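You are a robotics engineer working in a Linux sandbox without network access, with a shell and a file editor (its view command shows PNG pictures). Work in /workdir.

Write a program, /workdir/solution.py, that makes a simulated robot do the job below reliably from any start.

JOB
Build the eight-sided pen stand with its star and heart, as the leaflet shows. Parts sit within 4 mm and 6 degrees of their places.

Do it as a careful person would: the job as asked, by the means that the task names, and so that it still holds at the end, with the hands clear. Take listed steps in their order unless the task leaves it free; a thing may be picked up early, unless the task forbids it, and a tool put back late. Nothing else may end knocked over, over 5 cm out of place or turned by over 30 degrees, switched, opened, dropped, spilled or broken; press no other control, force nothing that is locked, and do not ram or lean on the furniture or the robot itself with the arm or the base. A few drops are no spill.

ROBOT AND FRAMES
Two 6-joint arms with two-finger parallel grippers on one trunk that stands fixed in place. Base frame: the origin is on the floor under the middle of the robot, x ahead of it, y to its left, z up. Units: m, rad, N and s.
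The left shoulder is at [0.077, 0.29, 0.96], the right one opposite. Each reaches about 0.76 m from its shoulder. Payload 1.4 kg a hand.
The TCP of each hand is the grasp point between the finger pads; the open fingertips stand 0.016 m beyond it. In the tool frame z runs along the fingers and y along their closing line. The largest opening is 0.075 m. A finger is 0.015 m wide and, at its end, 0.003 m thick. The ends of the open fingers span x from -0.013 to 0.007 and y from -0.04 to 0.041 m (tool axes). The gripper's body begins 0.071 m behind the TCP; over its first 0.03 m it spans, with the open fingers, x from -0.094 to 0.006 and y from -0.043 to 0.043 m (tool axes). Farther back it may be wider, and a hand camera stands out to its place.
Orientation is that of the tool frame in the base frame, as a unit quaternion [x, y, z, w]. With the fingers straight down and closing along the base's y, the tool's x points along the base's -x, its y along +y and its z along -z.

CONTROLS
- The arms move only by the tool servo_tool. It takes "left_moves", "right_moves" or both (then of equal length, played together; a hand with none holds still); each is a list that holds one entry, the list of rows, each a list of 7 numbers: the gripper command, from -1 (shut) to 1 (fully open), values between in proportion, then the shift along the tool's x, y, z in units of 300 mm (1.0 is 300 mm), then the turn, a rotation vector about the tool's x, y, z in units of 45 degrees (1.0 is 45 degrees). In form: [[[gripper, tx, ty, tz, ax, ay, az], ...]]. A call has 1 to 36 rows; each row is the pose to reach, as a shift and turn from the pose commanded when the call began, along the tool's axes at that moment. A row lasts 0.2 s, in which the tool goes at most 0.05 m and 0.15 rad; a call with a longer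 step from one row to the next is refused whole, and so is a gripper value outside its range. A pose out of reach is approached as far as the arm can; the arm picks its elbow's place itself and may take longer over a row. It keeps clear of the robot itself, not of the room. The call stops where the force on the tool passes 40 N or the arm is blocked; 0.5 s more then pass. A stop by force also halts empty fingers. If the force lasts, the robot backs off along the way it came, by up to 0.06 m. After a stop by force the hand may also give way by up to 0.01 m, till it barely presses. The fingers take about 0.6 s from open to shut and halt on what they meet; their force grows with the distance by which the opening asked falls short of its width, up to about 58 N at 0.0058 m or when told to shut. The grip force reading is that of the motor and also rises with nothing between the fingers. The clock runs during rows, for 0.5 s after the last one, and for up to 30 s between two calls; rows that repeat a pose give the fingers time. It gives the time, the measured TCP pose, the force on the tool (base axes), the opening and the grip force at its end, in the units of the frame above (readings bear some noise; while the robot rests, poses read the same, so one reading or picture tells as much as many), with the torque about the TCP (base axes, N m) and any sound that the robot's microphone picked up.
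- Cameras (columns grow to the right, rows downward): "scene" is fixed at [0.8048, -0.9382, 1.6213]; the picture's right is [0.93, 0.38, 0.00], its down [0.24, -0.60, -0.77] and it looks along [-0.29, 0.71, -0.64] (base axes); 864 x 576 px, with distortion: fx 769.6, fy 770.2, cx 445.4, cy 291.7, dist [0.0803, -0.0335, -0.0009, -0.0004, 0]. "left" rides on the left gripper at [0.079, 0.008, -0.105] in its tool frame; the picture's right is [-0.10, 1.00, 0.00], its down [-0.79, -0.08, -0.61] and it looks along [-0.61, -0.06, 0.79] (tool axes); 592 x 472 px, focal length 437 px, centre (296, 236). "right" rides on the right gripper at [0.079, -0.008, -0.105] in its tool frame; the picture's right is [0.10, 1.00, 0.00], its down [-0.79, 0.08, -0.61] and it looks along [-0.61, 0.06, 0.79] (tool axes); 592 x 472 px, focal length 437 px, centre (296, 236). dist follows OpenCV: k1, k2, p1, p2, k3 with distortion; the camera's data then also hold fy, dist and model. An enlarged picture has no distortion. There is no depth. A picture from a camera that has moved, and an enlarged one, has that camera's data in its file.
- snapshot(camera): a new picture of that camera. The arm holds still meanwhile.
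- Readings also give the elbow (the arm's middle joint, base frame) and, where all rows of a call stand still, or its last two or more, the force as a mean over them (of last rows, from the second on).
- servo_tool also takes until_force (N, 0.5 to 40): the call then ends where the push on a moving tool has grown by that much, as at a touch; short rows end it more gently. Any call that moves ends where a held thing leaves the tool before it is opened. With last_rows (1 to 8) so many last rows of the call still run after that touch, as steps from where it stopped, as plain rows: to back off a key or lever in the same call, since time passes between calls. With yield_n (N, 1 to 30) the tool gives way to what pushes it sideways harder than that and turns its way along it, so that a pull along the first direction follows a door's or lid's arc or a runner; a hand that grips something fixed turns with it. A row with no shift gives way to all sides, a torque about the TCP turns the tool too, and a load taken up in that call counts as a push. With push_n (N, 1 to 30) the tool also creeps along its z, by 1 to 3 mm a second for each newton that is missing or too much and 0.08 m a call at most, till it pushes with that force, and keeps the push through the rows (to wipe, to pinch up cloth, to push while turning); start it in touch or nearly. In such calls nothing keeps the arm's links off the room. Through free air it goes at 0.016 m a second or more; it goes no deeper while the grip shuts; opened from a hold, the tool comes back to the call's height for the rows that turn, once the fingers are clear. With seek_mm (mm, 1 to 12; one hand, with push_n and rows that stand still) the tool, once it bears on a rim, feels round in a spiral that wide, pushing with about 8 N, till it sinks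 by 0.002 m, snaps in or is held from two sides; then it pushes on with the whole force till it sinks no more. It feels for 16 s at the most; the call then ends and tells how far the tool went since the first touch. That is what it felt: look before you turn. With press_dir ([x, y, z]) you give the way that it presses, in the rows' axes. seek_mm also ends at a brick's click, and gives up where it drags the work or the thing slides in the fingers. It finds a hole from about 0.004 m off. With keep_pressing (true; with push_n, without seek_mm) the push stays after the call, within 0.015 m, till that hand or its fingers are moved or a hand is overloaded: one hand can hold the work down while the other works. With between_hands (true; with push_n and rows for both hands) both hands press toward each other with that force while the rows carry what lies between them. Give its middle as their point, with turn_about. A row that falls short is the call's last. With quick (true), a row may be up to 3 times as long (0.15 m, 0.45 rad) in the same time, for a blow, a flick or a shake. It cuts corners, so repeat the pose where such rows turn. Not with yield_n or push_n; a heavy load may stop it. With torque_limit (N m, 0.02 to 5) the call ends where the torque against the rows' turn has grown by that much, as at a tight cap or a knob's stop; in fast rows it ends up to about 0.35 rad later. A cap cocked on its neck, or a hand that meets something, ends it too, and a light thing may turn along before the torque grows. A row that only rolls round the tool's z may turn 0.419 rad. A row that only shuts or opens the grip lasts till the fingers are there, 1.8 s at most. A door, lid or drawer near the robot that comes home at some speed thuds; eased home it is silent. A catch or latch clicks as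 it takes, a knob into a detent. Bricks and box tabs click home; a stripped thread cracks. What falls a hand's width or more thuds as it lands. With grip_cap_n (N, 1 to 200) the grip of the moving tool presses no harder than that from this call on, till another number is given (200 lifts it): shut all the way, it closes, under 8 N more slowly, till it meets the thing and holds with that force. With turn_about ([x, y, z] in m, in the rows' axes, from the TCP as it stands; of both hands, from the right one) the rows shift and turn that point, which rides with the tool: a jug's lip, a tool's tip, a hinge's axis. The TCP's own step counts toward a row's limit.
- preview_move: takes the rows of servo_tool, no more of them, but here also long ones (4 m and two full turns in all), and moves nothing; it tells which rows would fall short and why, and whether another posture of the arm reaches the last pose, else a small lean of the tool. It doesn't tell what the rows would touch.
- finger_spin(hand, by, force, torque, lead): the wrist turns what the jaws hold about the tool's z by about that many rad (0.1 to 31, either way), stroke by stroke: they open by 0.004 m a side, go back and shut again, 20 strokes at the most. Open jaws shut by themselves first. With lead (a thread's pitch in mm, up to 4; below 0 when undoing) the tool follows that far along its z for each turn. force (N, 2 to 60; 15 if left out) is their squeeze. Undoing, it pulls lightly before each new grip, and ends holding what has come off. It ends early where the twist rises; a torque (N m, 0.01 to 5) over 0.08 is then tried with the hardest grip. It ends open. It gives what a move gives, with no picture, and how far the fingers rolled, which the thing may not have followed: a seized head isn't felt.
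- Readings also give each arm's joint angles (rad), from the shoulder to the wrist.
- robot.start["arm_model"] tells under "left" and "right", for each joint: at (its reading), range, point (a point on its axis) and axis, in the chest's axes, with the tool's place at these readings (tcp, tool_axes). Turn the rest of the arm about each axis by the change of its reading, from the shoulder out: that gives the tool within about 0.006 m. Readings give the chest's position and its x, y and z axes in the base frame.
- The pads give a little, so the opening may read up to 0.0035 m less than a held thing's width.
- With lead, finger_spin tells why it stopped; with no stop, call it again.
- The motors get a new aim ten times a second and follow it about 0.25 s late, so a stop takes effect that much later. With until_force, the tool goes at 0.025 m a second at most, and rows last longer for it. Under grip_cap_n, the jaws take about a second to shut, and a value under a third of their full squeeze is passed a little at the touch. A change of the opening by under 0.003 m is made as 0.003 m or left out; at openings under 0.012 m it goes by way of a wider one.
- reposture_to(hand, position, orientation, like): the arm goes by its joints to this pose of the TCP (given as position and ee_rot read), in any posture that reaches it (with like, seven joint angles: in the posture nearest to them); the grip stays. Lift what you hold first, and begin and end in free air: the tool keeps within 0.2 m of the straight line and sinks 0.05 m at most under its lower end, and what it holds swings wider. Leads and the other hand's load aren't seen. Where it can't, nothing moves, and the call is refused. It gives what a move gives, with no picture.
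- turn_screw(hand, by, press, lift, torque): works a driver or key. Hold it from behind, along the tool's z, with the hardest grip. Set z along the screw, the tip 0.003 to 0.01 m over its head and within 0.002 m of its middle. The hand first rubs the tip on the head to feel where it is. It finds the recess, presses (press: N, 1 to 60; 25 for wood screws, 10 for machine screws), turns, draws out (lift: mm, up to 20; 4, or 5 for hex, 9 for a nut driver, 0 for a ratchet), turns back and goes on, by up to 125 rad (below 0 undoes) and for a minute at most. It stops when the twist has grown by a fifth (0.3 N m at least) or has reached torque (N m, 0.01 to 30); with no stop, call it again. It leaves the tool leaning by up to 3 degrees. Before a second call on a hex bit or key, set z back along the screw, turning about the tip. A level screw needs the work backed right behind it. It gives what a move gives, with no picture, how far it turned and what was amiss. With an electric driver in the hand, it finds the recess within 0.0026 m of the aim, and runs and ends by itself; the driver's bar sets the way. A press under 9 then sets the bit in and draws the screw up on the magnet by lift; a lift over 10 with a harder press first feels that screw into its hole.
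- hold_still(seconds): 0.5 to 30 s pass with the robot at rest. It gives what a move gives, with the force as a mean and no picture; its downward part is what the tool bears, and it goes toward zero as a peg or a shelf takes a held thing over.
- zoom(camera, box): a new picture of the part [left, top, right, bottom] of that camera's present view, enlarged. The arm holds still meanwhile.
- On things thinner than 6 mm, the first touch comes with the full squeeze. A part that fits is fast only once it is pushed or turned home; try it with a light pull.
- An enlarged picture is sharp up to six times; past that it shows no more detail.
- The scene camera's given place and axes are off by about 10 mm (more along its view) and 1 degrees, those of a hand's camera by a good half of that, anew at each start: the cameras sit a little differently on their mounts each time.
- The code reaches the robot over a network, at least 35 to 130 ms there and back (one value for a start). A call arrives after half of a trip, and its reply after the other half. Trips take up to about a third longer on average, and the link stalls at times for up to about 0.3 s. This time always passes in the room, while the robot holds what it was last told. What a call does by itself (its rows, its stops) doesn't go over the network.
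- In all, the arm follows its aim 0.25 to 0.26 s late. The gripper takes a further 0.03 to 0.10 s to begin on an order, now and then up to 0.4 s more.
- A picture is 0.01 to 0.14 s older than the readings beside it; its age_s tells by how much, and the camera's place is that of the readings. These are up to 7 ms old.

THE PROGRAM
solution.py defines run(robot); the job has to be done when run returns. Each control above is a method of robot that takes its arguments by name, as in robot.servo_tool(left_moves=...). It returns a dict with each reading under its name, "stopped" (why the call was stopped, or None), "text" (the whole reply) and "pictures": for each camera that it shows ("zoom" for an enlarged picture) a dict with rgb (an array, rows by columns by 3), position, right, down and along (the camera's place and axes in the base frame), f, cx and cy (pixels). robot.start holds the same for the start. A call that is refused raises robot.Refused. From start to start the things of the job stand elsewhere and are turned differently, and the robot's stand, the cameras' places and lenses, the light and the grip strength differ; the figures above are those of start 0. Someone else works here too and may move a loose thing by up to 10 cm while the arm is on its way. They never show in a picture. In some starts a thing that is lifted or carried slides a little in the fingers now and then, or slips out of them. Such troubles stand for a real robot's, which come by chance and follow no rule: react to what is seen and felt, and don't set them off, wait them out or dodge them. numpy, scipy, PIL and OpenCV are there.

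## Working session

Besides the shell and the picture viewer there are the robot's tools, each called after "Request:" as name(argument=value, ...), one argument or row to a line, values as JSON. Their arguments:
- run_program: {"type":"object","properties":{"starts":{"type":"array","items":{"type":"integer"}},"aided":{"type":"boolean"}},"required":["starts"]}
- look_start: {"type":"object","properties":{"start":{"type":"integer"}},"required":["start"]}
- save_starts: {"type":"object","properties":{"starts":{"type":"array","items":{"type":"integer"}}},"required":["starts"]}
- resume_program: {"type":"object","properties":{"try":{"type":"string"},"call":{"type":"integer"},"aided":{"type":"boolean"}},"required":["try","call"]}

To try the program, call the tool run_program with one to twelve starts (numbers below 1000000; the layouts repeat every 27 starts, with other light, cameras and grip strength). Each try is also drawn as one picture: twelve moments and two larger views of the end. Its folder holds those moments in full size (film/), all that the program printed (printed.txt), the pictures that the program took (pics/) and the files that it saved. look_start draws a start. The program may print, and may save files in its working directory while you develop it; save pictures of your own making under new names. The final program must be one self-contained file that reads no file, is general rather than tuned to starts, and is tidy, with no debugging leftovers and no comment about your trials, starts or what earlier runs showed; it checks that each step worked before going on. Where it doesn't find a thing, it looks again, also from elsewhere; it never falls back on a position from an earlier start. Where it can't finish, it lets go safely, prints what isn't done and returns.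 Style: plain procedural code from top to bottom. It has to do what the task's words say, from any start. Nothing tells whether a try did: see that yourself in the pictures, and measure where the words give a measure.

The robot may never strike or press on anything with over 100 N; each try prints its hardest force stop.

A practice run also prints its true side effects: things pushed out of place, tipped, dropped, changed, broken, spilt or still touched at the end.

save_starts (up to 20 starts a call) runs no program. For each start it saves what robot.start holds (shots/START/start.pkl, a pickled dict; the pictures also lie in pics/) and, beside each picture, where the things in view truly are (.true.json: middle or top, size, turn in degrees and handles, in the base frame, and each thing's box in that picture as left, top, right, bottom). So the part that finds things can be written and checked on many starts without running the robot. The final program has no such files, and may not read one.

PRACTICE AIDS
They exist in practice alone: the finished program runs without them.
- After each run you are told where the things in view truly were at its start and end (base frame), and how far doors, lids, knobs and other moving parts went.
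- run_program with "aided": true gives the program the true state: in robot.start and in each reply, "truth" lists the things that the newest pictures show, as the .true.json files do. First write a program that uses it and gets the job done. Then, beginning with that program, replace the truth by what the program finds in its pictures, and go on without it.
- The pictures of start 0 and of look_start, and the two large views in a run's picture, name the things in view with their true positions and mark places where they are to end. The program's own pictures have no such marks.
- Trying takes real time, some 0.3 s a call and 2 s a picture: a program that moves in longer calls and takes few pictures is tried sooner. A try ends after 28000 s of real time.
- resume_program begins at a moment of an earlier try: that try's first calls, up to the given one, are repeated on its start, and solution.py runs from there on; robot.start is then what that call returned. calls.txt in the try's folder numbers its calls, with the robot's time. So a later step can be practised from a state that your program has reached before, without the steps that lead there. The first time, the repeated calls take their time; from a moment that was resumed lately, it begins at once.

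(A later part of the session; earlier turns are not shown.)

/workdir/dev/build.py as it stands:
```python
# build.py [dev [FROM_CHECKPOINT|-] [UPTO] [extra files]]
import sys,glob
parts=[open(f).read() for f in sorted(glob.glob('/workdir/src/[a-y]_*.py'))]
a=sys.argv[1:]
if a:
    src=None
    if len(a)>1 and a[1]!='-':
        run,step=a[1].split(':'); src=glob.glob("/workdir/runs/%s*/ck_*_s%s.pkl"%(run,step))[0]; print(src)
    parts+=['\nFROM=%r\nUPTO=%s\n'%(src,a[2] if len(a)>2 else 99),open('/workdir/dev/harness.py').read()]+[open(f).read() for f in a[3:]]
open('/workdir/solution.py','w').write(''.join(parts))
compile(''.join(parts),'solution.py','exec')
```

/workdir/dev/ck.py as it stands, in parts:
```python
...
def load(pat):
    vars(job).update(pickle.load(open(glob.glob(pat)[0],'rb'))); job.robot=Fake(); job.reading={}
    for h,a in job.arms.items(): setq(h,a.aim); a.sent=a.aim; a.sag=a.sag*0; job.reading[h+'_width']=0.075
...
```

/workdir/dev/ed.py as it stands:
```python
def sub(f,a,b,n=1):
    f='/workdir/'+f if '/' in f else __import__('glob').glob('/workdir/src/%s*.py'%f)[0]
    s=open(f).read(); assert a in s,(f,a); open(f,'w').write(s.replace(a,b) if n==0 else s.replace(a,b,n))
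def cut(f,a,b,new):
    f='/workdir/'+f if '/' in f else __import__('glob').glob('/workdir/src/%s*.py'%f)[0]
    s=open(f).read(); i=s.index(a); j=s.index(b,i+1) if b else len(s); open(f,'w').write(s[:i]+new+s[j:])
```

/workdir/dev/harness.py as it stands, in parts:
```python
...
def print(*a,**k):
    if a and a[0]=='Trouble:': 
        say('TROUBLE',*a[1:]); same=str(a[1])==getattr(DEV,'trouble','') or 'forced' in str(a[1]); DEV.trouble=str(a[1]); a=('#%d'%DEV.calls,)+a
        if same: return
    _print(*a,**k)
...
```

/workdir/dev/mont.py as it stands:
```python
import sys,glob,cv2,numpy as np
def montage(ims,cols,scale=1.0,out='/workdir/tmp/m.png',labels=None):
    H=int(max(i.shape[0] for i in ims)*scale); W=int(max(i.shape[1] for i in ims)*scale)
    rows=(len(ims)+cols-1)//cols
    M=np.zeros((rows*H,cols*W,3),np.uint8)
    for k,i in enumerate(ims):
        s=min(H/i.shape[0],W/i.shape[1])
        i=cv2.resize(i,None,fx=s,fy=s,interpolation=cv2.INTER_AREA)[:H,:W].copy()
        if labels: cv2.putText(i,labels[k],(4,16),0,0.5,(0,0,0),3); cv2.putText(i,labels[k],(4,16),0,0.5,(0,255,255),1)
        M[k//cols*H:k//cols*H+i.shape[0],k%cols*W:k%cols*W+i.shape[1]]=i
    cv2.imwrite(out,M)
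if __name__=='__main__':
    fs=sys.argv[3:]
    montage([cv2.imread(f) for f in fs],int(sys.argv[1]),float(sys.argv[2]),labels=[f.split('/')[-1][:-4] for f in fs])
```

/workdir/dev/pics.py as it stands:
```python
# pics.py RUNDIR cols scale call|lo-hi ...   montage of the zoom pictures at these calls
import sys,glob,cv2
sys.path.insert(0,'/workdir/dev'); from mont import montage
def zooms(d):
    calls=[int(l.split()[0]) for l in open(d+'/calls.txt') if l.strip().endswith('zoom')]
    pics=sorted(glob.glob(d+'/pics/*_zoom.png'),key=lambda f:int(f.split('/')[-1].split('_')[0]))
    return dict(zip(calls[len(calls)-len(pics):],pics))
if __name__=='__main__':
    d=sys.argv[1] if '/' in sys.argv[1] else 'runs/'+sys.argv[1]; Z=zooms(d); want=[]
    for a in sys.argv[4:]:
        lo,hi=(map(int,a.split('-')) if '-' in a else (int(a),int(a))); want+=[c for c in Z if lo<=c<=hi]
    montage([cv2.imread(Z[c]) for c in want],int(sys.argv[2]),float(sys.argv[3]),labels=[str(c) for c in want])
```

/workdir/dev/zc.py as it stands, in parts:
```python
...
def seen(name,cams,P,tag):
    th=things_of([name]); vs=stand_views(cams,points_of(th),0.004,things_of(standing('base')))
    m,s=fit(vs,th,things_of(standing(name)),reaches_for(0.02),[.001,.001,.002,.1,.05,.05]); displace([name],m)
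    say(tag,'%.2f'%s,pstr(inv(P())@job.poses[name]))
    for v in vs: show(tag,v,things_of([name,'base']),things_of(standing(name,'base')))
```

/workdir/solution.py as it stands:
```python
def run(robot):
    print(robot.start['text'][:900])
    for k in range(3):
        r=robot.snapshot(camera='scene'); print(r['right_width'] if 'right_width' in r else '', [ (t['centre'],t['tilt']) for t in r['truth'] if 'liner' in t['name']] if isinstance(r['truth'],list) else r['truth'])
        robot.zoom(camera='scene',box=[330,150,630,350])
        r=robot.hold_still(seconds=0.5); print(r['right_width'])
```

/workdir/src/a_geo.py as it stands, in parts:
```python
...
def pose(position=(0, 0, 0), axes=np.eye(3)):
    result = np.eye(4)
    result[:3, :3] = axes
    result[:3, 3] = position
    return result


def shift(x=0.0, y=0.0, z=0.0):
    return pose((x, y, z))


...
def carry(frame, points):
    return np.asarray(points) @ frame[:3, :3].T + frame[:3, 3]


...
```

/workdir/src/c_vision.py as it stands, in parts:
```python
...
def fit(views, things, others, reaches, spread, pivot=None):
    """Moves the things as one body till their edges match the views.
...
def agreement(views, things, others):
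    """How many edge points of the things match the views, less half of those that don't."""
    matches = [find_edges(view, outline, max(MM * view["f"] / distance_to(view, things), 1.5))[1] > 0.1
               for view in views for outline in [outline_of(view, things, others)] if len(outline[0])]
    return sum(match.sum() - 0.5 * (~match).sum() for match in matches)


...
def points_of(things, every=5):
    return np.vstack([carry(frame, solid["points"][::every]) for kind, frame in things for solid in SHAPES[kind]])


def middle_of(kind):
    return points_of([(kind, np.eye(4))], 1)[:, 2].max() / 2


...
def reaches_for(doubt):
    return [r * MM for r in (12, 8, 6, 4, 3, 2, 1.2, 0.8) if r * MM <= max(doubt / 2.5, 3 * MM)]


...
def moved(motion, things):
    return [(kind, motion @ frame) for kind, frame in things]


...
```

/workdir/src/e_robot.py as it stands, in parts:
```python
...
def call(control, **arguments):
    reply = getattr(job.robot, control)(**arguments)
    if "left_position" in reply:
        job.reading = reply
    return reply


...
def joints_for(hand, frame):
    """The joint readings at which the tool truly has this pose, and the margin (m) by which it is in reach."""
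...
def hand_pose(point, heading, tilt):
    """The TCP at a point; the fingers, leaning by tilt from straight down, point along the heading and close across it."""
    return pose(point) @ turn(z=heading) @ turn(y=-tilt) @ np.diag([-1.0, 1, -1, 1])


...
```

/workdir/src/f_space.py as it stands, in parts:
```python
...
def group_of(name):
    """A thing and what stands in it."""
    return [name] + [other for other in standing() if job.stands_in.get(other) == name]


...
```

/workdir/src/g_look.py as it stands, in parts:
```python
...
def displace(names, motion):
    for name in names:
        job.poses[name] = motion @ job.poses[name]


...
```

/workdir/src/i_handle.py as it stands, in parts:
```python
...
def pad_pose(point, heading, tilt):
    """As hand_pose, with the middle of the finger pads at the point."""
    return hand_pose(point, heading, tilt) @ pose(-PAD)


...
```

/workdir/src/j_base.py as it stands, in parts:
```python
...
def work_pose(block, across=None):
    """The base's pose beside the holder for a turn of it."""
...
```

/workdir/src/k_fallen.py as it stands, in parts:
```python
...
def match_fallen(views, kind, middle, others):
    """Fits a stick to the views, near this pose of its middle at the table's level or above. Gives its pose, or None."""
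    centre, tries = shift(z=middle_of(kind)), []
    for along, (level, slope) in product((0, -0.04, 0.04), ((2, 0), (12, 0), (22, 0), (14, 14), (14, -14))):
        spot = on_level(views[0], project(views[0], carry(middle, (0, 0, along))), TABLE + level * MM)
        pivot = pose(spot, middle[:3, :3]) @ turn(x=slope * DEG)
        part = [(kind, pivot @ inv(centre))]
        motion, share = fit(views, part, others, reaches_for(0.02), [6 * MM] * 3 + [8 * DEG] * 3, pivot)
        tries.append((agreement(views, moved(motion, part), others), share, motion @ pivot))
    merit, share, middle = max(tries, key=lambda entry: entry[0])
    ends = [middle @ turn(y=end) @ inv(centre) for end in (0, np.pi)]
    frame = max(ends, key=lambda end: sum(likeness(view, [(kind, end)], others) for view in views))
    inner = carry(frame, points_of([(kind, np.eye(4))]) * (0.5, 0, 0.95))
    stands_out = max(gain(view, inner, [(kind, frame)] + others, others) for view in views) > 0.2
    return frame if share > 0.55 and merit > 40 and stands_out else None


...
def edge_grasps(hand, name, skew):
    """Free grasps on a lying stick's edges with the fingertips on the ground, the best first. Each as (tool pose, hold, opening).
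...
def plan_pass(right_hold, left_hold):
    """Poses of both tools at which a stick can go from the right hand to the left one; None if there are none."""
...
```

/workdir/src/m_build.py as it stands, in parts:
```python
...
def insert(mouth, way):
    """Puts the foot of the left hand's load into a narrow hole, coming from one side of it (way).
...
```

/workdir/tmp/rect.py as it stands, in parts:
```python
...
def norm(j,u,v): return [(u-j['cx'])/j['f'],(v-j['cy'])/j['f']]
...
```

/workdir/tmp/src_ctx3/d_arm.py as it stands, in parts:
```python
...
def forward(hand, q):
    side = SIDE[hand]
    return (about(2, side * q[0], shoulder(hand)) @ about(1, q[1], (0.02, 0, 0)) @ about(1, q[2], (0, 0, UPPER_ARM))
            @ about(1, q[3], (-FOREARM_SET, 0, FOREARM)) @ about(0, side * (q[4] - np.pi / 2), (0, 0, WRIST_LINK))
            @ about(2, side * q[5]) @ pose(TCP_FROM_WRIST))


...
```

```bash
cd /workdir && cat dev/lib.py | head -30; cat > tmp/pp.py <<'E'
exec(open('dev/lib.py').read())
import glob
np.set_printoptions(precision=2,suppress=True,linewidth=200)
for run in ('038_start114','038_start108'):
    ck=sorted(glob.glob('runs/%s/ck_*_s4.pkl'%run))[0]
    vars(job).update(pickle.load(open(ck,'rb')))
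    for kind,name in (('plain',[n for n in job.holds if n in STAVES][0]),('star','star'),('heart','heart')):
      for ltilt in (35,45,55):
        lh=inv(pad_pose(np.array([3,0,STICKS[kind][0]])*MM,0,ltilt*DEG))
        out=[]
        for along in (0.024,0.048):
          for way in (0,np.pi):
            for tilt in (6,24,42):
                frame=np.eye(4); spot=frame@shift(0,-1.5*MM,along)@inv(LYING); square=hand_pose((0,0,0),way,tilt*DEG)@pose(-TIP)
                hold=inv(spot@square)
                m=plan_pass(hold,lh)
                out.append('-' if m is None else '%.0f/%.0f'%(joints_for('left',m[1]@shift(z=-0.1))[1]*1000,np.hypot(*carry(m[1]@shift(z=-0.1),-TCP_FROM_WRIST)[:2])*100))
        print(run,kind,ltilt,' '.join(out),flush=True)
    break
E
time python3 tmp/pp.py
```

```text
import sys,pickle,json,glob,time
sys.path.insert(0,'/workdir/dev')
for _f in sorted(glob.glob('/workdir/src/[a-y]_*.py')): exec(compile(open(_f).read(),_f,'exec'))
from mont import montage
np.set_printoptions(precision=4,suppress=True,linewidth=200)
def overlay(view,things,others=[],s=1,reach=2):
    im=np.clip(view['rgb'][...,::-1]*170,0,255).astype(np.uint8)
    im=cv2.resize(im,None,fx=s,fy=s,interpolation=cv2.INTER_CUBIC)
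    o=outline_of(view,things,others)
    if len(o[0])==0: return im
    f,w=find_edges(view,o,reach)
    for u,ww in zip(project(view,o[0]),w):
        cv2.circle(im,tuple((((u+0.5)*s-0.5)*16).astype(int)),16,(0,255,0) if ww>0.1 else (255,0,0),-1,cv2.LINE_AA,4)
    return im
PAL=np.array([(160,160,160),(30,30,30),(200,0,200),(180,130,255),(0,0,255),(30,90,170),(170,220,240),(0,255,255),(0,180,0)],np.uint8)
def classim(view): return PAL[view['classes']]
def truth_of(s): return json.load(open(glob.glob(f'/workdir/shots/{s}/pics/*scene.true.json')[0]))['things']
def true_things(tr):
    out=[]
    for t in tr:
        k={'pen stand base':'base','card liner':'liner','eight-sided rim':'rim','card star':'star','card heart':'heart','plain stave':'plain','green stave':'green','stave holder':'holder'}.get(t['name'])
        if not k: continue
        F=pose(t['centre'])@turn(z=t['yaw']*DEG)@turn(x=-t['tilt']*DEG)@shift(0.026 if k=='base' else 0,0,-t['size'][2]/2)
        out.append((k,F))
    return out
038_start114 plain 35 85/41 73/43 62/45 21/55 51/18 - 82/45 79/42 60/51 22/12 46/20 -
038_start114 plain 45 83/43 74/47 65/49 28/56 38/22 - - 78/46 69/47 27/16 46/15 -
038_start114 plain 55 90/40 78/44 66/43 30/55 59/16 - - 80/47 70/44 28/13 53/16 -
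038_start114 star 35 84/42 73/42 60/46 19/56 52/18 - 81/45 78/42 59/52 26/13 47/20 -
038_start114 star 45 82/43 74/48 64/49 26/56 39/22 - 86/42 77/46 68/47 36/14 46/15 -
038_start114 star 55 90/40 77/45 65/44 29/56 58/16 - 86/46 80/47 71/44 29/13 55/16 -
038_start114 heart 35 - - 62/50 31/13 45/14 - - - - - - -
038_start114 heart 45 - - 72/46 24/18 60/16 - - - - - - -
038_start114 heart 55 - - 76/39 25/12 50/21 - - - - - - -
real	0m42.172s
user	0m42.081s
sys	0m0.057s
```

```bash
cd /workdir && python3 - <<'E'
import cv2,glob,sys
sys.path.insert(0,'dev')
from mont import montage
ims=[]
for r in ('038_start117','038_start120'):
    im=cv2.imread('runs/%s/film.png'%r); ims.append(im[600:])
montage(ims,1,1.0,labels=['117','120'])
E
grep -h -E "fallen|edges|laid|TROUBLE|DROP" runs/038_start1{08,17,20,23}/log.txt | cut -c1-170 | uniq -f1 | head -70
```

```text
#0 DROPS [4, 6, 7, 12]
#141 DROP stave 2 18 18 (3.7 64.8 57.3 | 7.8 -3.2 -179.8)
#143 TROUBLE forced drop
#155   fallen stave 2 True [ 422.5 -201.9  741.8] [-61.9 -78.5   0.3] up 1.00 ([0.423, -0.184, 0.742], -38.0, 90)
#161   edges right  tilt 24 width 0.0186 (0.0 14.9 49.3 | 86.6 -86.6 56.2)
#260 DROP stave 7 22 25 (-64.2 10.3 102.3 | 4.3 1.6 -90.0)
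#262 TROUBLE forced drop
#297   fallen stave 7 False [425.2  39.8 802.8] [ 4.   2.5 99.9] up -0.05 ([0.479, -0.066, 0.811], -129.0, 0)
#297 TROUBLE the plain part is lost
#328   fallen stave 7 False [425.2  39.8 802.8] [ 4.   2.5 99.9] up -0.05 ([0.479, -0.066, 0.811], -129.0, 0)
#328 TROUBLE the plain part is lost
#359   fallen stave 7 False [425.2  39.8 802.8] [ 4.   2.5 99.9] up -0.05 ([0.479, -0.066, 0.811], -129.0, 0)
#359 TROUBLE the plain part is lost
#390   fallen stave 7 False [425.2  39.8 802.8] [ 4.   2.5 99.9] up -0.05 ([0.479, -0.066, 0.811], -129.0, 0)
#390 TROUBLE the plain part is lost
#421   fallen stave 7 False [425.2  39.8 802.8] [ 4.   2.5 99.9] up -0.05 ([0.479, -0.066, 0.811], -129.0, 0)
#421 TROUBLE the plain part is lost
#447 DROP stave 0 26 27 (47.2 -40.5 60.3 | 4.9 4.9 -135.0)
#449 TROUBLE forced drop
#458   fallen stave 0 True [590.8  -9.5 741.3] [46.8 88.4  0.2] up 1.00 ([0.592, 0.008, 0.742], -28.0, 90)
#465   edges right  tilt 35 width 0.0186 (-0.0 14.3 43.3 | 42.1 42.1 -82.7)
#472   laid right 
#476   fallen stave 0 True [ 543.7 -253.6  741.1] [ 96.6 -25.8   0.5] up 1.00 ([0.544, -0.236, 0.742], -105.0, 90)
#482   edges right  tilt 24 width 0.0186 (-0.0 14.9 46.7 | 51.3 51.3 -79.0)
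#687 DROP star 27 29 (-78.1 -2.3 76.1 | 1.7 -10.0 0.1)
#689 TROUBLE forced drop
#697   fallen star False [465.5  70.  814.4] [ 4.   2.5 99.9] up -0.05 ([0.205, 0.247, 0.002], -30.0, 90)
#697 TROUBLE the star part is lost
#701   fallen star False [465.5  70.  814.4] [ 4.   2.5 99.9] up -0.05 ([0.205, 0.247, 0.002], -30.0, 90)
#701 TROUBLE the star part is lost
#705   fallen star False [465.5  70.  814.4] [ 4.   2.5 99.9] up -0.05 ([0.205, 0.247, 0.002], -30.0, 90)
#705 TROUBLE the star part is lost
#709   fallen star False [465.5  70.  814.4] [ 4.   2.5 99.9] up -0.05 ([0.205, 0.247, 0.002], -30.0, 90)
#709 TROUBLE the star part is lost
#713   fallen star False [465.5  70.  814.4] [ 4.   2.5 99.9] up -0.05 ([0.205, 0.247, 0.002], -30.0, 90)
#713 TROUBLE the star part is lost
#0 DROPS [5, 6, 8, 13]
#207 DROP stave 4 22 22 (1.6 -63.4 55.1 | 7.5 3.2 -179.8)
#209 TROUBLE forced drop
#221   fallen stave 4 True [616.7  97.1 736.2] [-30.  -95.3  -4.5] up 1.00 ([0.619, 0.11, 0.742], -21.0, 90)
#221 TROUBLE the fallen plain part cannot be taken up
#229   fallen stave 4 True [617.   97.8 736.2] [29.3 95.5  5. ] up 1.00 ([0.619, 0.11, 0.742], -21.0, 90)
#229 TROUBLE the fallen plain part cannot be taken up
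#237   fallen stave 4 True [617.1  96.8 735.9] [29.2 95.5  5.1] up 1.00 ([0.619, 0.11, 0.742], -21.0, 90)
#237 TROUBLE the fallen plain part cannot be taken up
#245   fallen stave 4 True [617.4  96.8 735.5] [-31.2 -94.9  -3.6] up 1.00 ([0.619, 0.11, 0.742], -21.0, 90)
#245 TROUBLE the fallen plain part cannot be taken up
#253   fallen stave 4 True [617.1  98.5 736.2] [-28.  -95.8  -6.1] up 1.00 ([0.619, 0.11, 0.742], -21.0, 90)
#253 TROUBLE the fallen plain part cannot be taken up
#0 DROPS [4, 5, 12, 13]
#154 DROP stave 2 18 19 (3.1 62.1 61.4 | 7.2 -3.3 -179.6)
#156 TROUBLE forced drop
#168   fallen stave 2 True [ 411.4 -150.7  741.8] [-66.6 -74.6   0.1] up 1.00 ([0.419, -0.162, 0.742], -43.0, 90)
#175   edges right  tilt 24 width 0.0185 (-0.0 14.9 49.3 | 86.6 -86.6 56.2)
#241 DROP stave 4 24 27 (61.9 15.8 83.4 | 2.5 5.5 -90.2)
#243 TROUBLE forced drop
#255   fallen stave 4 True [524.6  77.4 741.4] [49.9 86.7  0. ] up 1.00 ([0.534, 0.063, 0.742], 149.0, 90)
#255 TROUBLE the fallen plain part cannot be taken up
#260   fallen stave 4 True [524.6  77.5 741.5] [49.9 86.6 -0.1] up 1.00 ([0.534, 0.063, 0.742], 149.0, 90)
#260 TROUBLE the fallen plain part cannot be taken up
#268   fallen stave 4 True [524.5  77.4 741.5] [49.9 86.7 -0.1] up 1.00 ([0.534, 0.063, 0.742], 149.0, 90)
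#268 TROUBLE the fallen plain part cannot be taken up
#276   fallen stave 4 True [524.7  77.4 741.5] [49.9 86.6 -0.1] up 1.00 ([0.534, 0.063, 0.742], 149.0, 90)
#276 TROUBLE the fallen plain part cannot be taken up
#284   fallen stave 4 True [524.7  77.5 741.5] [49.9 86.6 -0. ] up 1.00 ([0.534, 0.063, 0.742], 149.0, 90)
#284 TROUBLE the fallen plain part cannot be taken up
#0 DROPS [4, 5, 9, 13]
#180 DROP stave 2 18 19 (-65.1 0.5 67.6 | 4.8 1.8 -89.9)
#182 TROUBLE forced drop
#222   fallen stave 2 False [472.6  54.4 802.8] [ 3.1  3.6 99.9] up -0.05 ([0.475, 0.124, 0.803], -41.0, 3)
```

View /workdir/tmp/m.png

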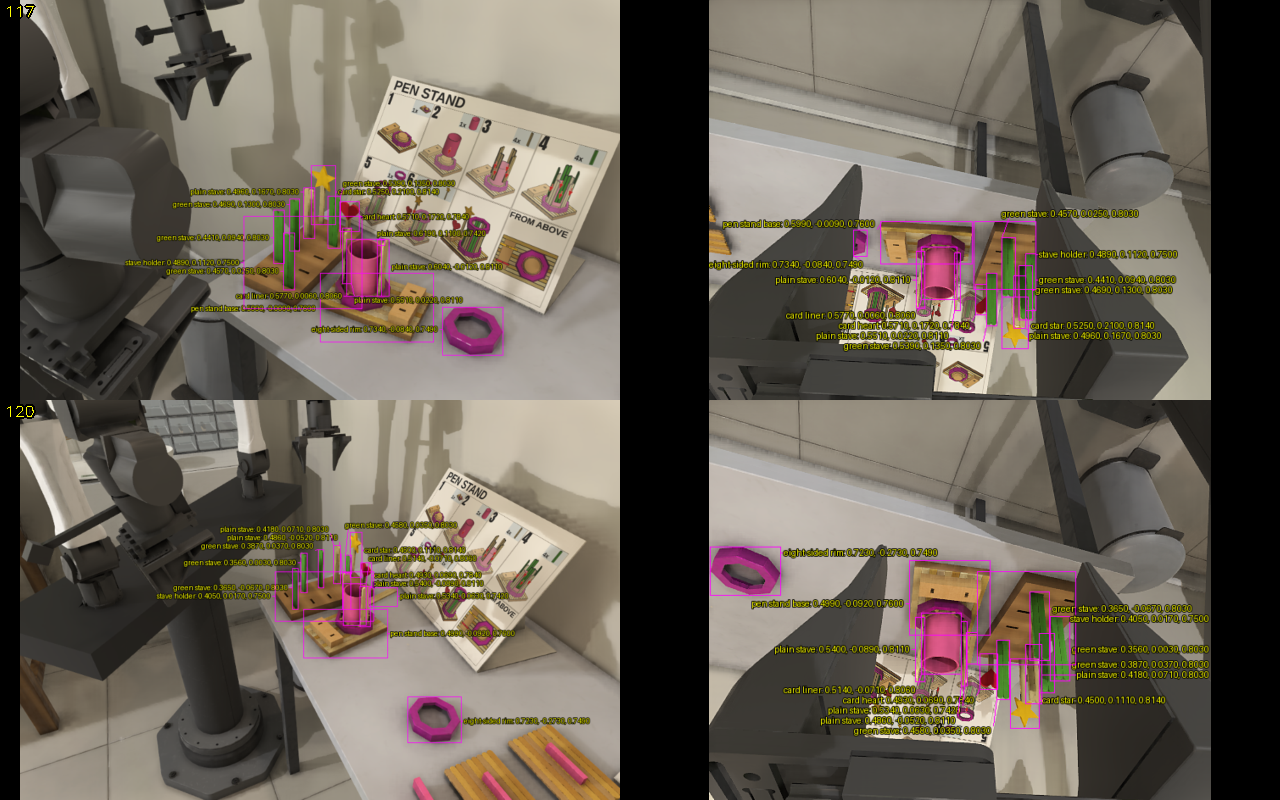

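```bash
cd /workdir && cat > tmp/nk.py <<'E'
exec(open('dev/lib.py').read())
np.set_printoptions(precision=2,suppress=True,linewidth=200)
def setq(hand,q):
    T=forward(hand,q); job.reading[hand+'_position']=T[:3,3]; job.reading[hand+'_ee_rot']=Rotation.from_matrix(T[:3,:3]).as_quat(); job.reading[hand+'_width']=0.075
cases=[]
for f in sorted(glob.glob('runs/03[678]_*/log.txt')):
    L=open(f).read().split('\n'); step=None; seen=set()
    for i,l in enumerate(L):
        if '=====' in l: step=int(l.split('=====')[1].split()[0])
        if 'cannot be taken up' in l and step not in seen and 'fallen' in L[i-1] and 'True' in L[i-1]:
            seen.add(step); cases.append((f.split('/')[1],step,L[i-1]))
import re
for run,step,l in cases:
    ck=glob.glob('runs/%s/ck_*_s%d.pkl'%(run,step))[0]
    vars(job).update(pickle.load(open(ck,'rb'))); job.reading={}; job.misses=[]
    for h in('left','right'): setq(h,job.arms[h].aim)
    name=l.split('fallen ')[1].split(' True')[0]
    a,b=[np.array(x.split(),float) for x in re.findall(r'\[([^\]]*)\]',l)[:2]]
    a=a/1000; b=b/100; up=float(l.split('up ')[1].split()[0])
    if a[2]<TABLE+0.004: a[2]=TABLE+0.0015; b[2]=0
    b/=np.linalg.norm(b); y=UP-b*b[2]; y/=np.linalg.norm(y); R=np.c_[np.cross(y,b),y,b]
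    job.poses[name]=pose(a,R)@shift(z=-middle_of(job.kinds[name])); job.stands_in.pop(name,None)
    if step>=3 and step<=10: displace(group_of('base'),work_pose(job.turns[(step-3)//2])@inv(job.poses['base']))
    res=[]
    for away in (0,0.08,0.16):
        keep=dict(job.poses); displace(group_of('base'),pose(job.poses['holder'][:3,0]*away))
        res.append([(h[0],sk,len(g)) for h in('right','left') for sk in(0,20,35,48) for g in [edge_grasps(h,name,sk)] if g])
        job.poses=keep
    print(run,step,name,carry(inv(job.poses['holder']),a)*1000,job.poses['holder'][:3,:3].T@b,'up',up,res,flush=True)
E
time python3 tmp/nk.py
```

```text
036_start82 10 stave 6 [ 84.37 144.01   1.5 ] [-0.99 -0.1  -0.  ] up 1.0 [[('l', 0, 9), ('l', 35, 4), ('l', 48, 4)], [('l', 0, 9), ('l', 35, 4), ('l', 48, 4)], [('l', 0, 9), ('l', 35, 4), ('l', 48, 4)]]
036_start96 3 stave 1 [-32.52  -0.2   19.5 ] [-0.35 -0.93 -0.01] up 1.0 [[], [], []]
037_start81 7 stave 0 [ 51.98 165.5    1.5 ] [-0.95 -0.32 -0.  ] up 1.0 [[('r', 35, 1), ('r', 48, 1), ('l', 0, 20), ('l', 20, 8), ('l', 35, 1), ('l', 48, 1)], [('r', 35, 1), ('r', 48, 1), ('l', 0, 20), ('l', 20, 8), ('l', 35, 1), ('l', 48, 1)], [('r', 35, 1), ('r', 48, 2), ('l', 0, 20), ('l', 20, 8), ('l', 35, 1), ('l', 48, 1)]]
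038_start117 5 stave 4 [115.74  66.     1.5 ] [ 0.33 -0.94 -0.  ] up 1.0 [[('l', 35, 5), ('l', 48, 3)], [('l', 35, 17), ('l', 48, 13)], [('l', 35, 19), ('l', 48, 13)]]
038_start120 5 stave 4 [ 64.52 121.96   1.5 ] [-0.2   0.98  0.  ] up 1.0 [[('l', 48, 1)], [('l', 48, 1)], [('l', 48, 1)]]
real	0m19.768s
user	0m19.823s
sys	0m0.051s
```

```bash
cd /workdir && cat > tmp/e1.py <<'E'
import sys; sys.path.insert(0,'dev')
from ed import *
sub('k_','''        motion, share = fit(views, part, others, reaches_for(0.02), [6 * MM] * 3 + [8 * DEG] * 3, pivot)
        tries.append((agreement(views, moved(motion, part), others), share, motion @ pivot))
''','''        flat = level < 5
        spread = [6 * MM, 1e-6, 6 * MM, 1e-5, 8 * DEG, 1e-5] if flat else [6 * MM] * 3 + [8 * DEG] * 3
        motion, share = fit(views, part, others, reaches_for(0.02), spread, pivot)
        if flat or points_of(moved(motion, part))[:, 2].min() > TABLE - 3 * MM:
            tries.append((agreement(views, moved(motion, part), others), share, motion @ pivot))
''')
E
python3 tmp/e1.py; cat dev/replay.py | head -40; cat src/c_vision.py | sed -n 60,269p
```

```text
exec(open('dev/lib.py').read())
from pics import zooms
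import re
def load_ck(d,step):
    vars(job).update(pickle.load(open(glob.glob(f'{d}/ck_*_s{step}.pkl')[0],'rb')))
def load_view(d,n,camera):
    f=zooms(d)[n]; p=json.load(open(f[:-3]+'json')); p['rgb']=cv2.imread(f)[...,::-1]
    v=make_view(p,job.lenses[camera]['white'])
    if camera=='scene': v['camera']=job.scene_camera.copy()
    return v
def pstr(F): return '(%.1f %.1f %.1f | %.1f %.1f %.1f)'%(*(F[:3,3]*1000),*(rotvec(F)/DEG))
            hit = (enter < leave) & (enter < depth[near])
            depth[near[hit]], colour[near[hit]], owner[near[hit]] = enter[hit], solid["colour"], number
    return depth, colour, owner


def outline_of(view, things, others):
    """Visible edge points of the things at which two colours meet, with those colours."""
    points = np.vstack([carry(frame, solid["points"]) for kind, frame in things for solid in SHAPES[kind]])
    ways = np.vstack([solid["ways"] @ frame[:3, :3].T for kind, frame in things for solid in SHAPES[kind]])
    pixels = project(view, points)
    keep = within(view, pixels, 2) & (classes_at(view, pixels) != DARK)
    points, ways, pixels = points[keep], ways[keep], pixels[keep]
    normals = unit(project(view, points + 1e-4 * ways) - pixels)[:, ::-1] * [1, -1]
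    distance = np.linalg.norm(points - view["camera"][:3, 3], axis=1)
    step = normals * (0.06 * MM * view["f"] / distance)[:, None]
    depth, colour, _ = (x.reshape(2, -1) for x in trace(view, np.r_[pixels - step, pixels + step], things + others))
    keep = (colour[0] != colour[1]) & (np.abs(depth.min(0) - distance) < 4.5 * MM)
    return points[keep], normals[keep], colour[0, keep], colour[1, keep]


def find_edges(view, outline, reach):
    """Looks across each edge point for the change between its two colours. Gives offsets and weights."""
    points, normals, before, after = outline
    step = max(0.5, reach / 20)
    gap = max(2, round(2 / step))
    count = int(reach / step) + 3 * gap
    offsets = np.arange(-count, count + 1) * step
    spots = (project(view, points)[:, None] + offsets[None, :, None] * normals[:, None]).astype(np.float32)
    seen = classes_at(view, spots)
    first, second = SHOWS_AS[before[:, None], seen], SHOWS_AS[after[:, None], seen]
    lit = seen != DARK
    first, second = (np.where((before == OTHER)[:, None], np.maximum(first, 0.6 * lit * (second == 0)), first),
                     np.where((after == OTHER)[:, None], np.maximum(second, 0.6 * lit * (first == 0)), second))
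    fits = (np.roll(first, gap, 1) + np.roll(first, 2 * gap, 1)) * (np.roll(second, -gap, 1) + np.roll(second, -2 * gap, 1)) / 4
    colours = cv2.remap(view["rgb"], spots[..., 0], spots[..., 1], cv2.INTER_LINEAR, borderMode=cv2.BORDER_REPLICATE)
    slope = np.linalg.norm(np.roll(colours, -2, 1) - np.roll(colours, 2, 1), axis=2)
    peak = (slope >= np.roll(slope, 1, 1)) & (slope > np.roll(slope, -1, 1)) & (np.abs(offsets) <= reach)
    score = peak * fits * np.minimum(slope / 0.15, 1) * np.sqrt(slope) * np.exp(-0.7 * (offsets / reach) ** 2)
    rows, best = np.arange(len(points)), np.clip(score.argmax(1), 1, len(offsets) - 2)
    a, b, c = slope[rows, best - 1], slope[rows, best], slope[rows, best + 1]
    found = offsets[best] + step * np.clip(0.5 * (a - c) / np.minimum(a - 2 * b + c, -1e-6), -1, 1)
    return found, (score[rows, best] > 0) * fits[rows, best] * np.minimum(b / 0.1, 1)


def fit(views, things, others, reaches, spread, pivot=None):
    """Moves the things as one body till their edges match the views.

    Reaches are the search widths of the rounds, in m; spread is how far the pivot, or else the first thing, may be off
    (three shifts, three turns, in its own axes). Gives the motion and the share of edge points that match.
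    """
    origin, change = things[0][1] if pivot is None else pivot, np.zeros(6)
    shares = []
    for reach in reaches:
        here = origin @ pose(change[:3], rot(change[3:]))
        slopes, errors, weights, widths = [np.zeros((0, 6))], [[]], [[]], [[]]
        for view in views:
            outline = outline_of(view, moved(here @ inv(origin), things), others)
            points, normals = outline[:2]
            if len(points) < 4:
                continue
            pixels = project(view, points)
            scale = view["f"] / np.linalg.norm(points - view["camera"][:3, 3], axis=1).mean()
            found, weight = find_edges(view, outline, max(reach * scale, 1.5))
            nudges = [origin @ pose(x[:3], rot(x[3:])) @ inv(here) for x in change + 1e-5 * np.eye(6)]
            slopes.append(np.array([((project(view, carry(nudge, points)) - pixels) * normals).sum(1)
                                    for nudge in nudges]).T / (1e-5 * scale))
            errors.append(found / scale)
            weights.append(weight)
            widths.append(np.full(len(points), max(reach / 4, 0.4 / scale)))
        slopes, errors, weights, widths = (np.concatenate(x) for x in (slopes, errors, weights, widths))
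        if (weights > 0).sum() < 8:
            return np.eye(4), 0.0
        step, stiffness = np.zeros(6), 1 / np.square(spread)
        for softness in (4, 2, 1, 1, 1, 1):
            trust = weights / (1 + ((errors - slopes @ step) / (softness * widths)) ** 2) ** 2 / (3 * widths) ** 2
            step = np.linalg.solve(slopes.T * trust @ slopes + np.diag(stiffness), slopes.T @ (trust * errors) - stiffness * change)
        change += step
        shares.append(np.mean((weights > 0.1) & (np.abs(errors - slopes @ step) < 2.5 * widths)))
    return origin @ pose(change[:3], rot(change[3:])) @ inv(origin), max(shares[-3:])


def agreement(views, things, others):
    """How many edge points of the things match the views, less half of those that don't."""
    matches = [find_edges(view, outline, max(MM * view["f"] / distance_to(view, things), 1.5))[1] > 0.1
               for view in views for outline in [outline_of(view, things, others)] if len(outline[0])]
    return sum(match.sum() - 0.5 * (~match).sum() for match in matches)


def best_fit(views, things, others, doubt, spread, pivot):
    """As fit; where the doubt is wide and the match poor, it is tried from places round about as well."""
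    best = fit(views, things, others, reaches_for(2.5 * doubt), spread, pivot)
    if doubt < 4 * MM or best[1] > 0.9:
        return best
    to_beat = 1.15 * agreement(views, moved(best[0], things), others) + 12
    for offset in NEIGHBOURS:
        step = pose(things[0][1][:3, :3] @ offset)
        motion, share = fit(views, moved(step, things), others, reaches_for(0.02), np.maximum(spread, WIDE), step @ pivot)
        merit = agreement(views, moved(motion @ step, things), others)
        if merit > to_beat:
            best, to_beat = (motion @ step, share), merit
    return best


def gain(view, points, things, instead):
    """How much better, on average, some things explain the colours at these points than others would instead."""
    pixels = project(view, points)
    first, second = (SHOWS_AS[trace(view, pixels, guess)[1], classes_at(view, pixels)] for guess in (things, instead))
    return np.mean((first - second) * within(view, pixels))


def points_of(things, every=5):
    return np.vstack([carry(frame, solid["points"][::every]) for kind, frame in things for solid in SHAPES[kind]])


def middle_of(kind):
    return points_of([(kind, np.eye(4))], 1)[:, 2].max() / 2


def slide(view, things, others, reach):
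    """The shift in pixels, up to reach, that lays the things' colours best over the picture, and its merit."""
    corners = project(view, points_of(things))
    low, high = np.maximum(corners.min(0), -reach), np.minimum(corners.max(0), view["size"] + reach)
    if (high - low).min() < 4:
        return np.zeros(2), 0.0
    cell = max(1.5, np.sqrt(np.prod(high - low)) / 70)
    low, high = low - 3 * cell, high + 3 * cell
    grid = np.stack(np.meshgrid(np.arange(low[0], high[0], cell), np.arange(low[1], high[1], cell)), -1)
    _, colour, owner = (x.reshape(grid.shape[:2]) for x in trace(view, grid.reshape(-1, 2), things + others))
    own = (owner >= 0) & (owner < len(things))
    count = int(reach / cell) + 1
    wide = np.stack(np.meshgrid(*(low[i] + cell * np.arange(-count, grid.shape[1 - i] + count) for i in (0, 1))), -1)
    seen, valid = classes_at(view, wide), within(view, wide)
    score, full = np.zeros((2 * count + 1, 2 * count + 1), np.float32), 1e-6
    for wanted in np.unique(colour[own]):
        mask = own & (colour == wanted)
        unlike = (cv2.dilate(mask.astype(np.uint8), np.ones((7, 7))) > 0) & (SHOWS_AS[colour] @ SHOWS_AS[wanted] < 0.9)
        template = (mask - 0.6 * unlike * min(1, mask.sum() / max(unlike.sum(), 1))) / np.sqrt(mask.sum() + 30)
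        shown = np.where(valid & (seen != DARK), SHOWS_AS[wanted, seen], 0.3)
        score += cv2.matchTemplate(shown.astype(np.float32), template.astype(np.float32), cv2.TM_CCORR)
        full += template[mask].sum()
    offsets = np.stack(np.meshgrid(*[np.arange(-count, count + 1) * cell] * 2), -1)
    best = np.unravel_index((score - 0.05 * full * np.square(offsets / reach).sum(-1)).argmax(), score.shape)
    return offsets[best], score[best] / full


def distance_to(view, things):
    return np.linalg.norm(np.mean([frame[:3, 3] for _, frame in things], 0) - view["camera"][:3, 3])


def reaches_for(doubt):
    return [r * MM for r in (12, 8, 6, 4, 3, 2, 1.2, 0.8) if r * MM <= max(doubt / 2.5, 3 * MM)]


def on_level(view, pixel, height):
    ray, eye = rays_of(view, np.array([pixel]))[0], view["camera"][:3, 3]
    return eye + ray * (height - eye[2]) / min(ray[2], -0.05)


def moved(motion, things):
    return [(kind, motion @ frame) for kind, frame in things]


def slide_level(view, things, others, doubt):
    """The level shift, up to doubt (m), that lays the things best over the picture, and its merit."""
    offset, merit = slide(view, things, others, doubt * view["f"] / distance_to(view, things))
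    middle = things[0][1][:3, 3]
    return pose(on_level(view, project(view, middle) + offset, middle[2]) - middle), merit


def aim_camera(view, things, others, doubt):
    """Corrects the view's camera, which may be off by doubt (m, at the things), so that the things match."""
    if doubt > 4 * MM:
        x, y = slide(view, things, others, doubt * view["f"] / distance_to(view, things))[0] / view["f"]
        view["camera"] = view["camera"] @ turn(y, -x, 0)
    motion, share = fit([view], things, others, reaches_for(doubt), [doubt] * 3 + [min(doubt / 0.3, 4 * DEG)] * 3)
    view["camera"] = inv(motion) @ view["camera"]
    return share


def patches_of(view, colour, span, others):
    """The pixels round which a colour, as far as the other things don't explain it, is densest over a span (m)."""
    shown = SHOWS_AS[colour, view["classes"]]
    rows, columns = np.nonzero(shown)
    _, expected, owner = trace(view, np.c_[columns, rows], others)
    shown[rows, columns] *= (owner < 0) | ((expected == WOOD) & (SHOWS_AS[WOOD, view["classes"][rows, columns]] < 1))
    blur = span * view["f"] / 6
    density = cv2.GaussianBlur(shown, (0, 0), blur)
    while density.max() > 0.1:
        pixel = np.unravel_index(density.argmax(), density.shape)[::-1]
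        cv2.circle(density, [int(x) for x in pixel], int(4 * blur), 0, -1)
        yield pixel


def search(view, things, others, colour, period):
    """Tries things that rest on a level at every patch of a colour. Gives the motions, the likeliest first."""
    own = np.vstack([carry(frame, solid["points"]) for kind, frame in things for solid in SHAPES[kind]
                     if solid["colour"] == colour])
    middle, span = own.mean(0), np.ptp(own, axis=0)[:2].max()
    tries = []
    for pixel in patches_of(view, colour, min(span, 0.09), others):
        spot = on_level(view, pixel, middle[2])
        if spot[0] < 0.2 or np.hypot(*spot[:2]) > 0.9:
            continue
        turns = []
        for angle in np.arange(0, period, min(15 * DEG, 0.03 / span)):
            motion = pose(spot) @ turn(z=angle) @ pose(-middle)
            step, merit = slide_level(view, moved(motion, things), others, max(0.4 * span, 0.05))
            turns.append((merit, step @ motion))
        tries.append(max(turns, key=lambda entry: entry[0]))
    return [motion for merit, motion in sorted(tries, key=lambda entry: -entry[0]) if merit > 0.3]
```

```bash
cd /workdir && sed -i 's/    bad=\[\]; items=DEV.last_truth.split(.\, .)/    bad=[]; items=[x for x in DEV.last_truth.split(", ") if x]/' dev/harness.py && grep -n "items=" dev/harness.py && python3 dev/build.py dev
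```

```text
131:    bad=[]; items=[x for x in DEV.last_truth.split(", ") if x]
```

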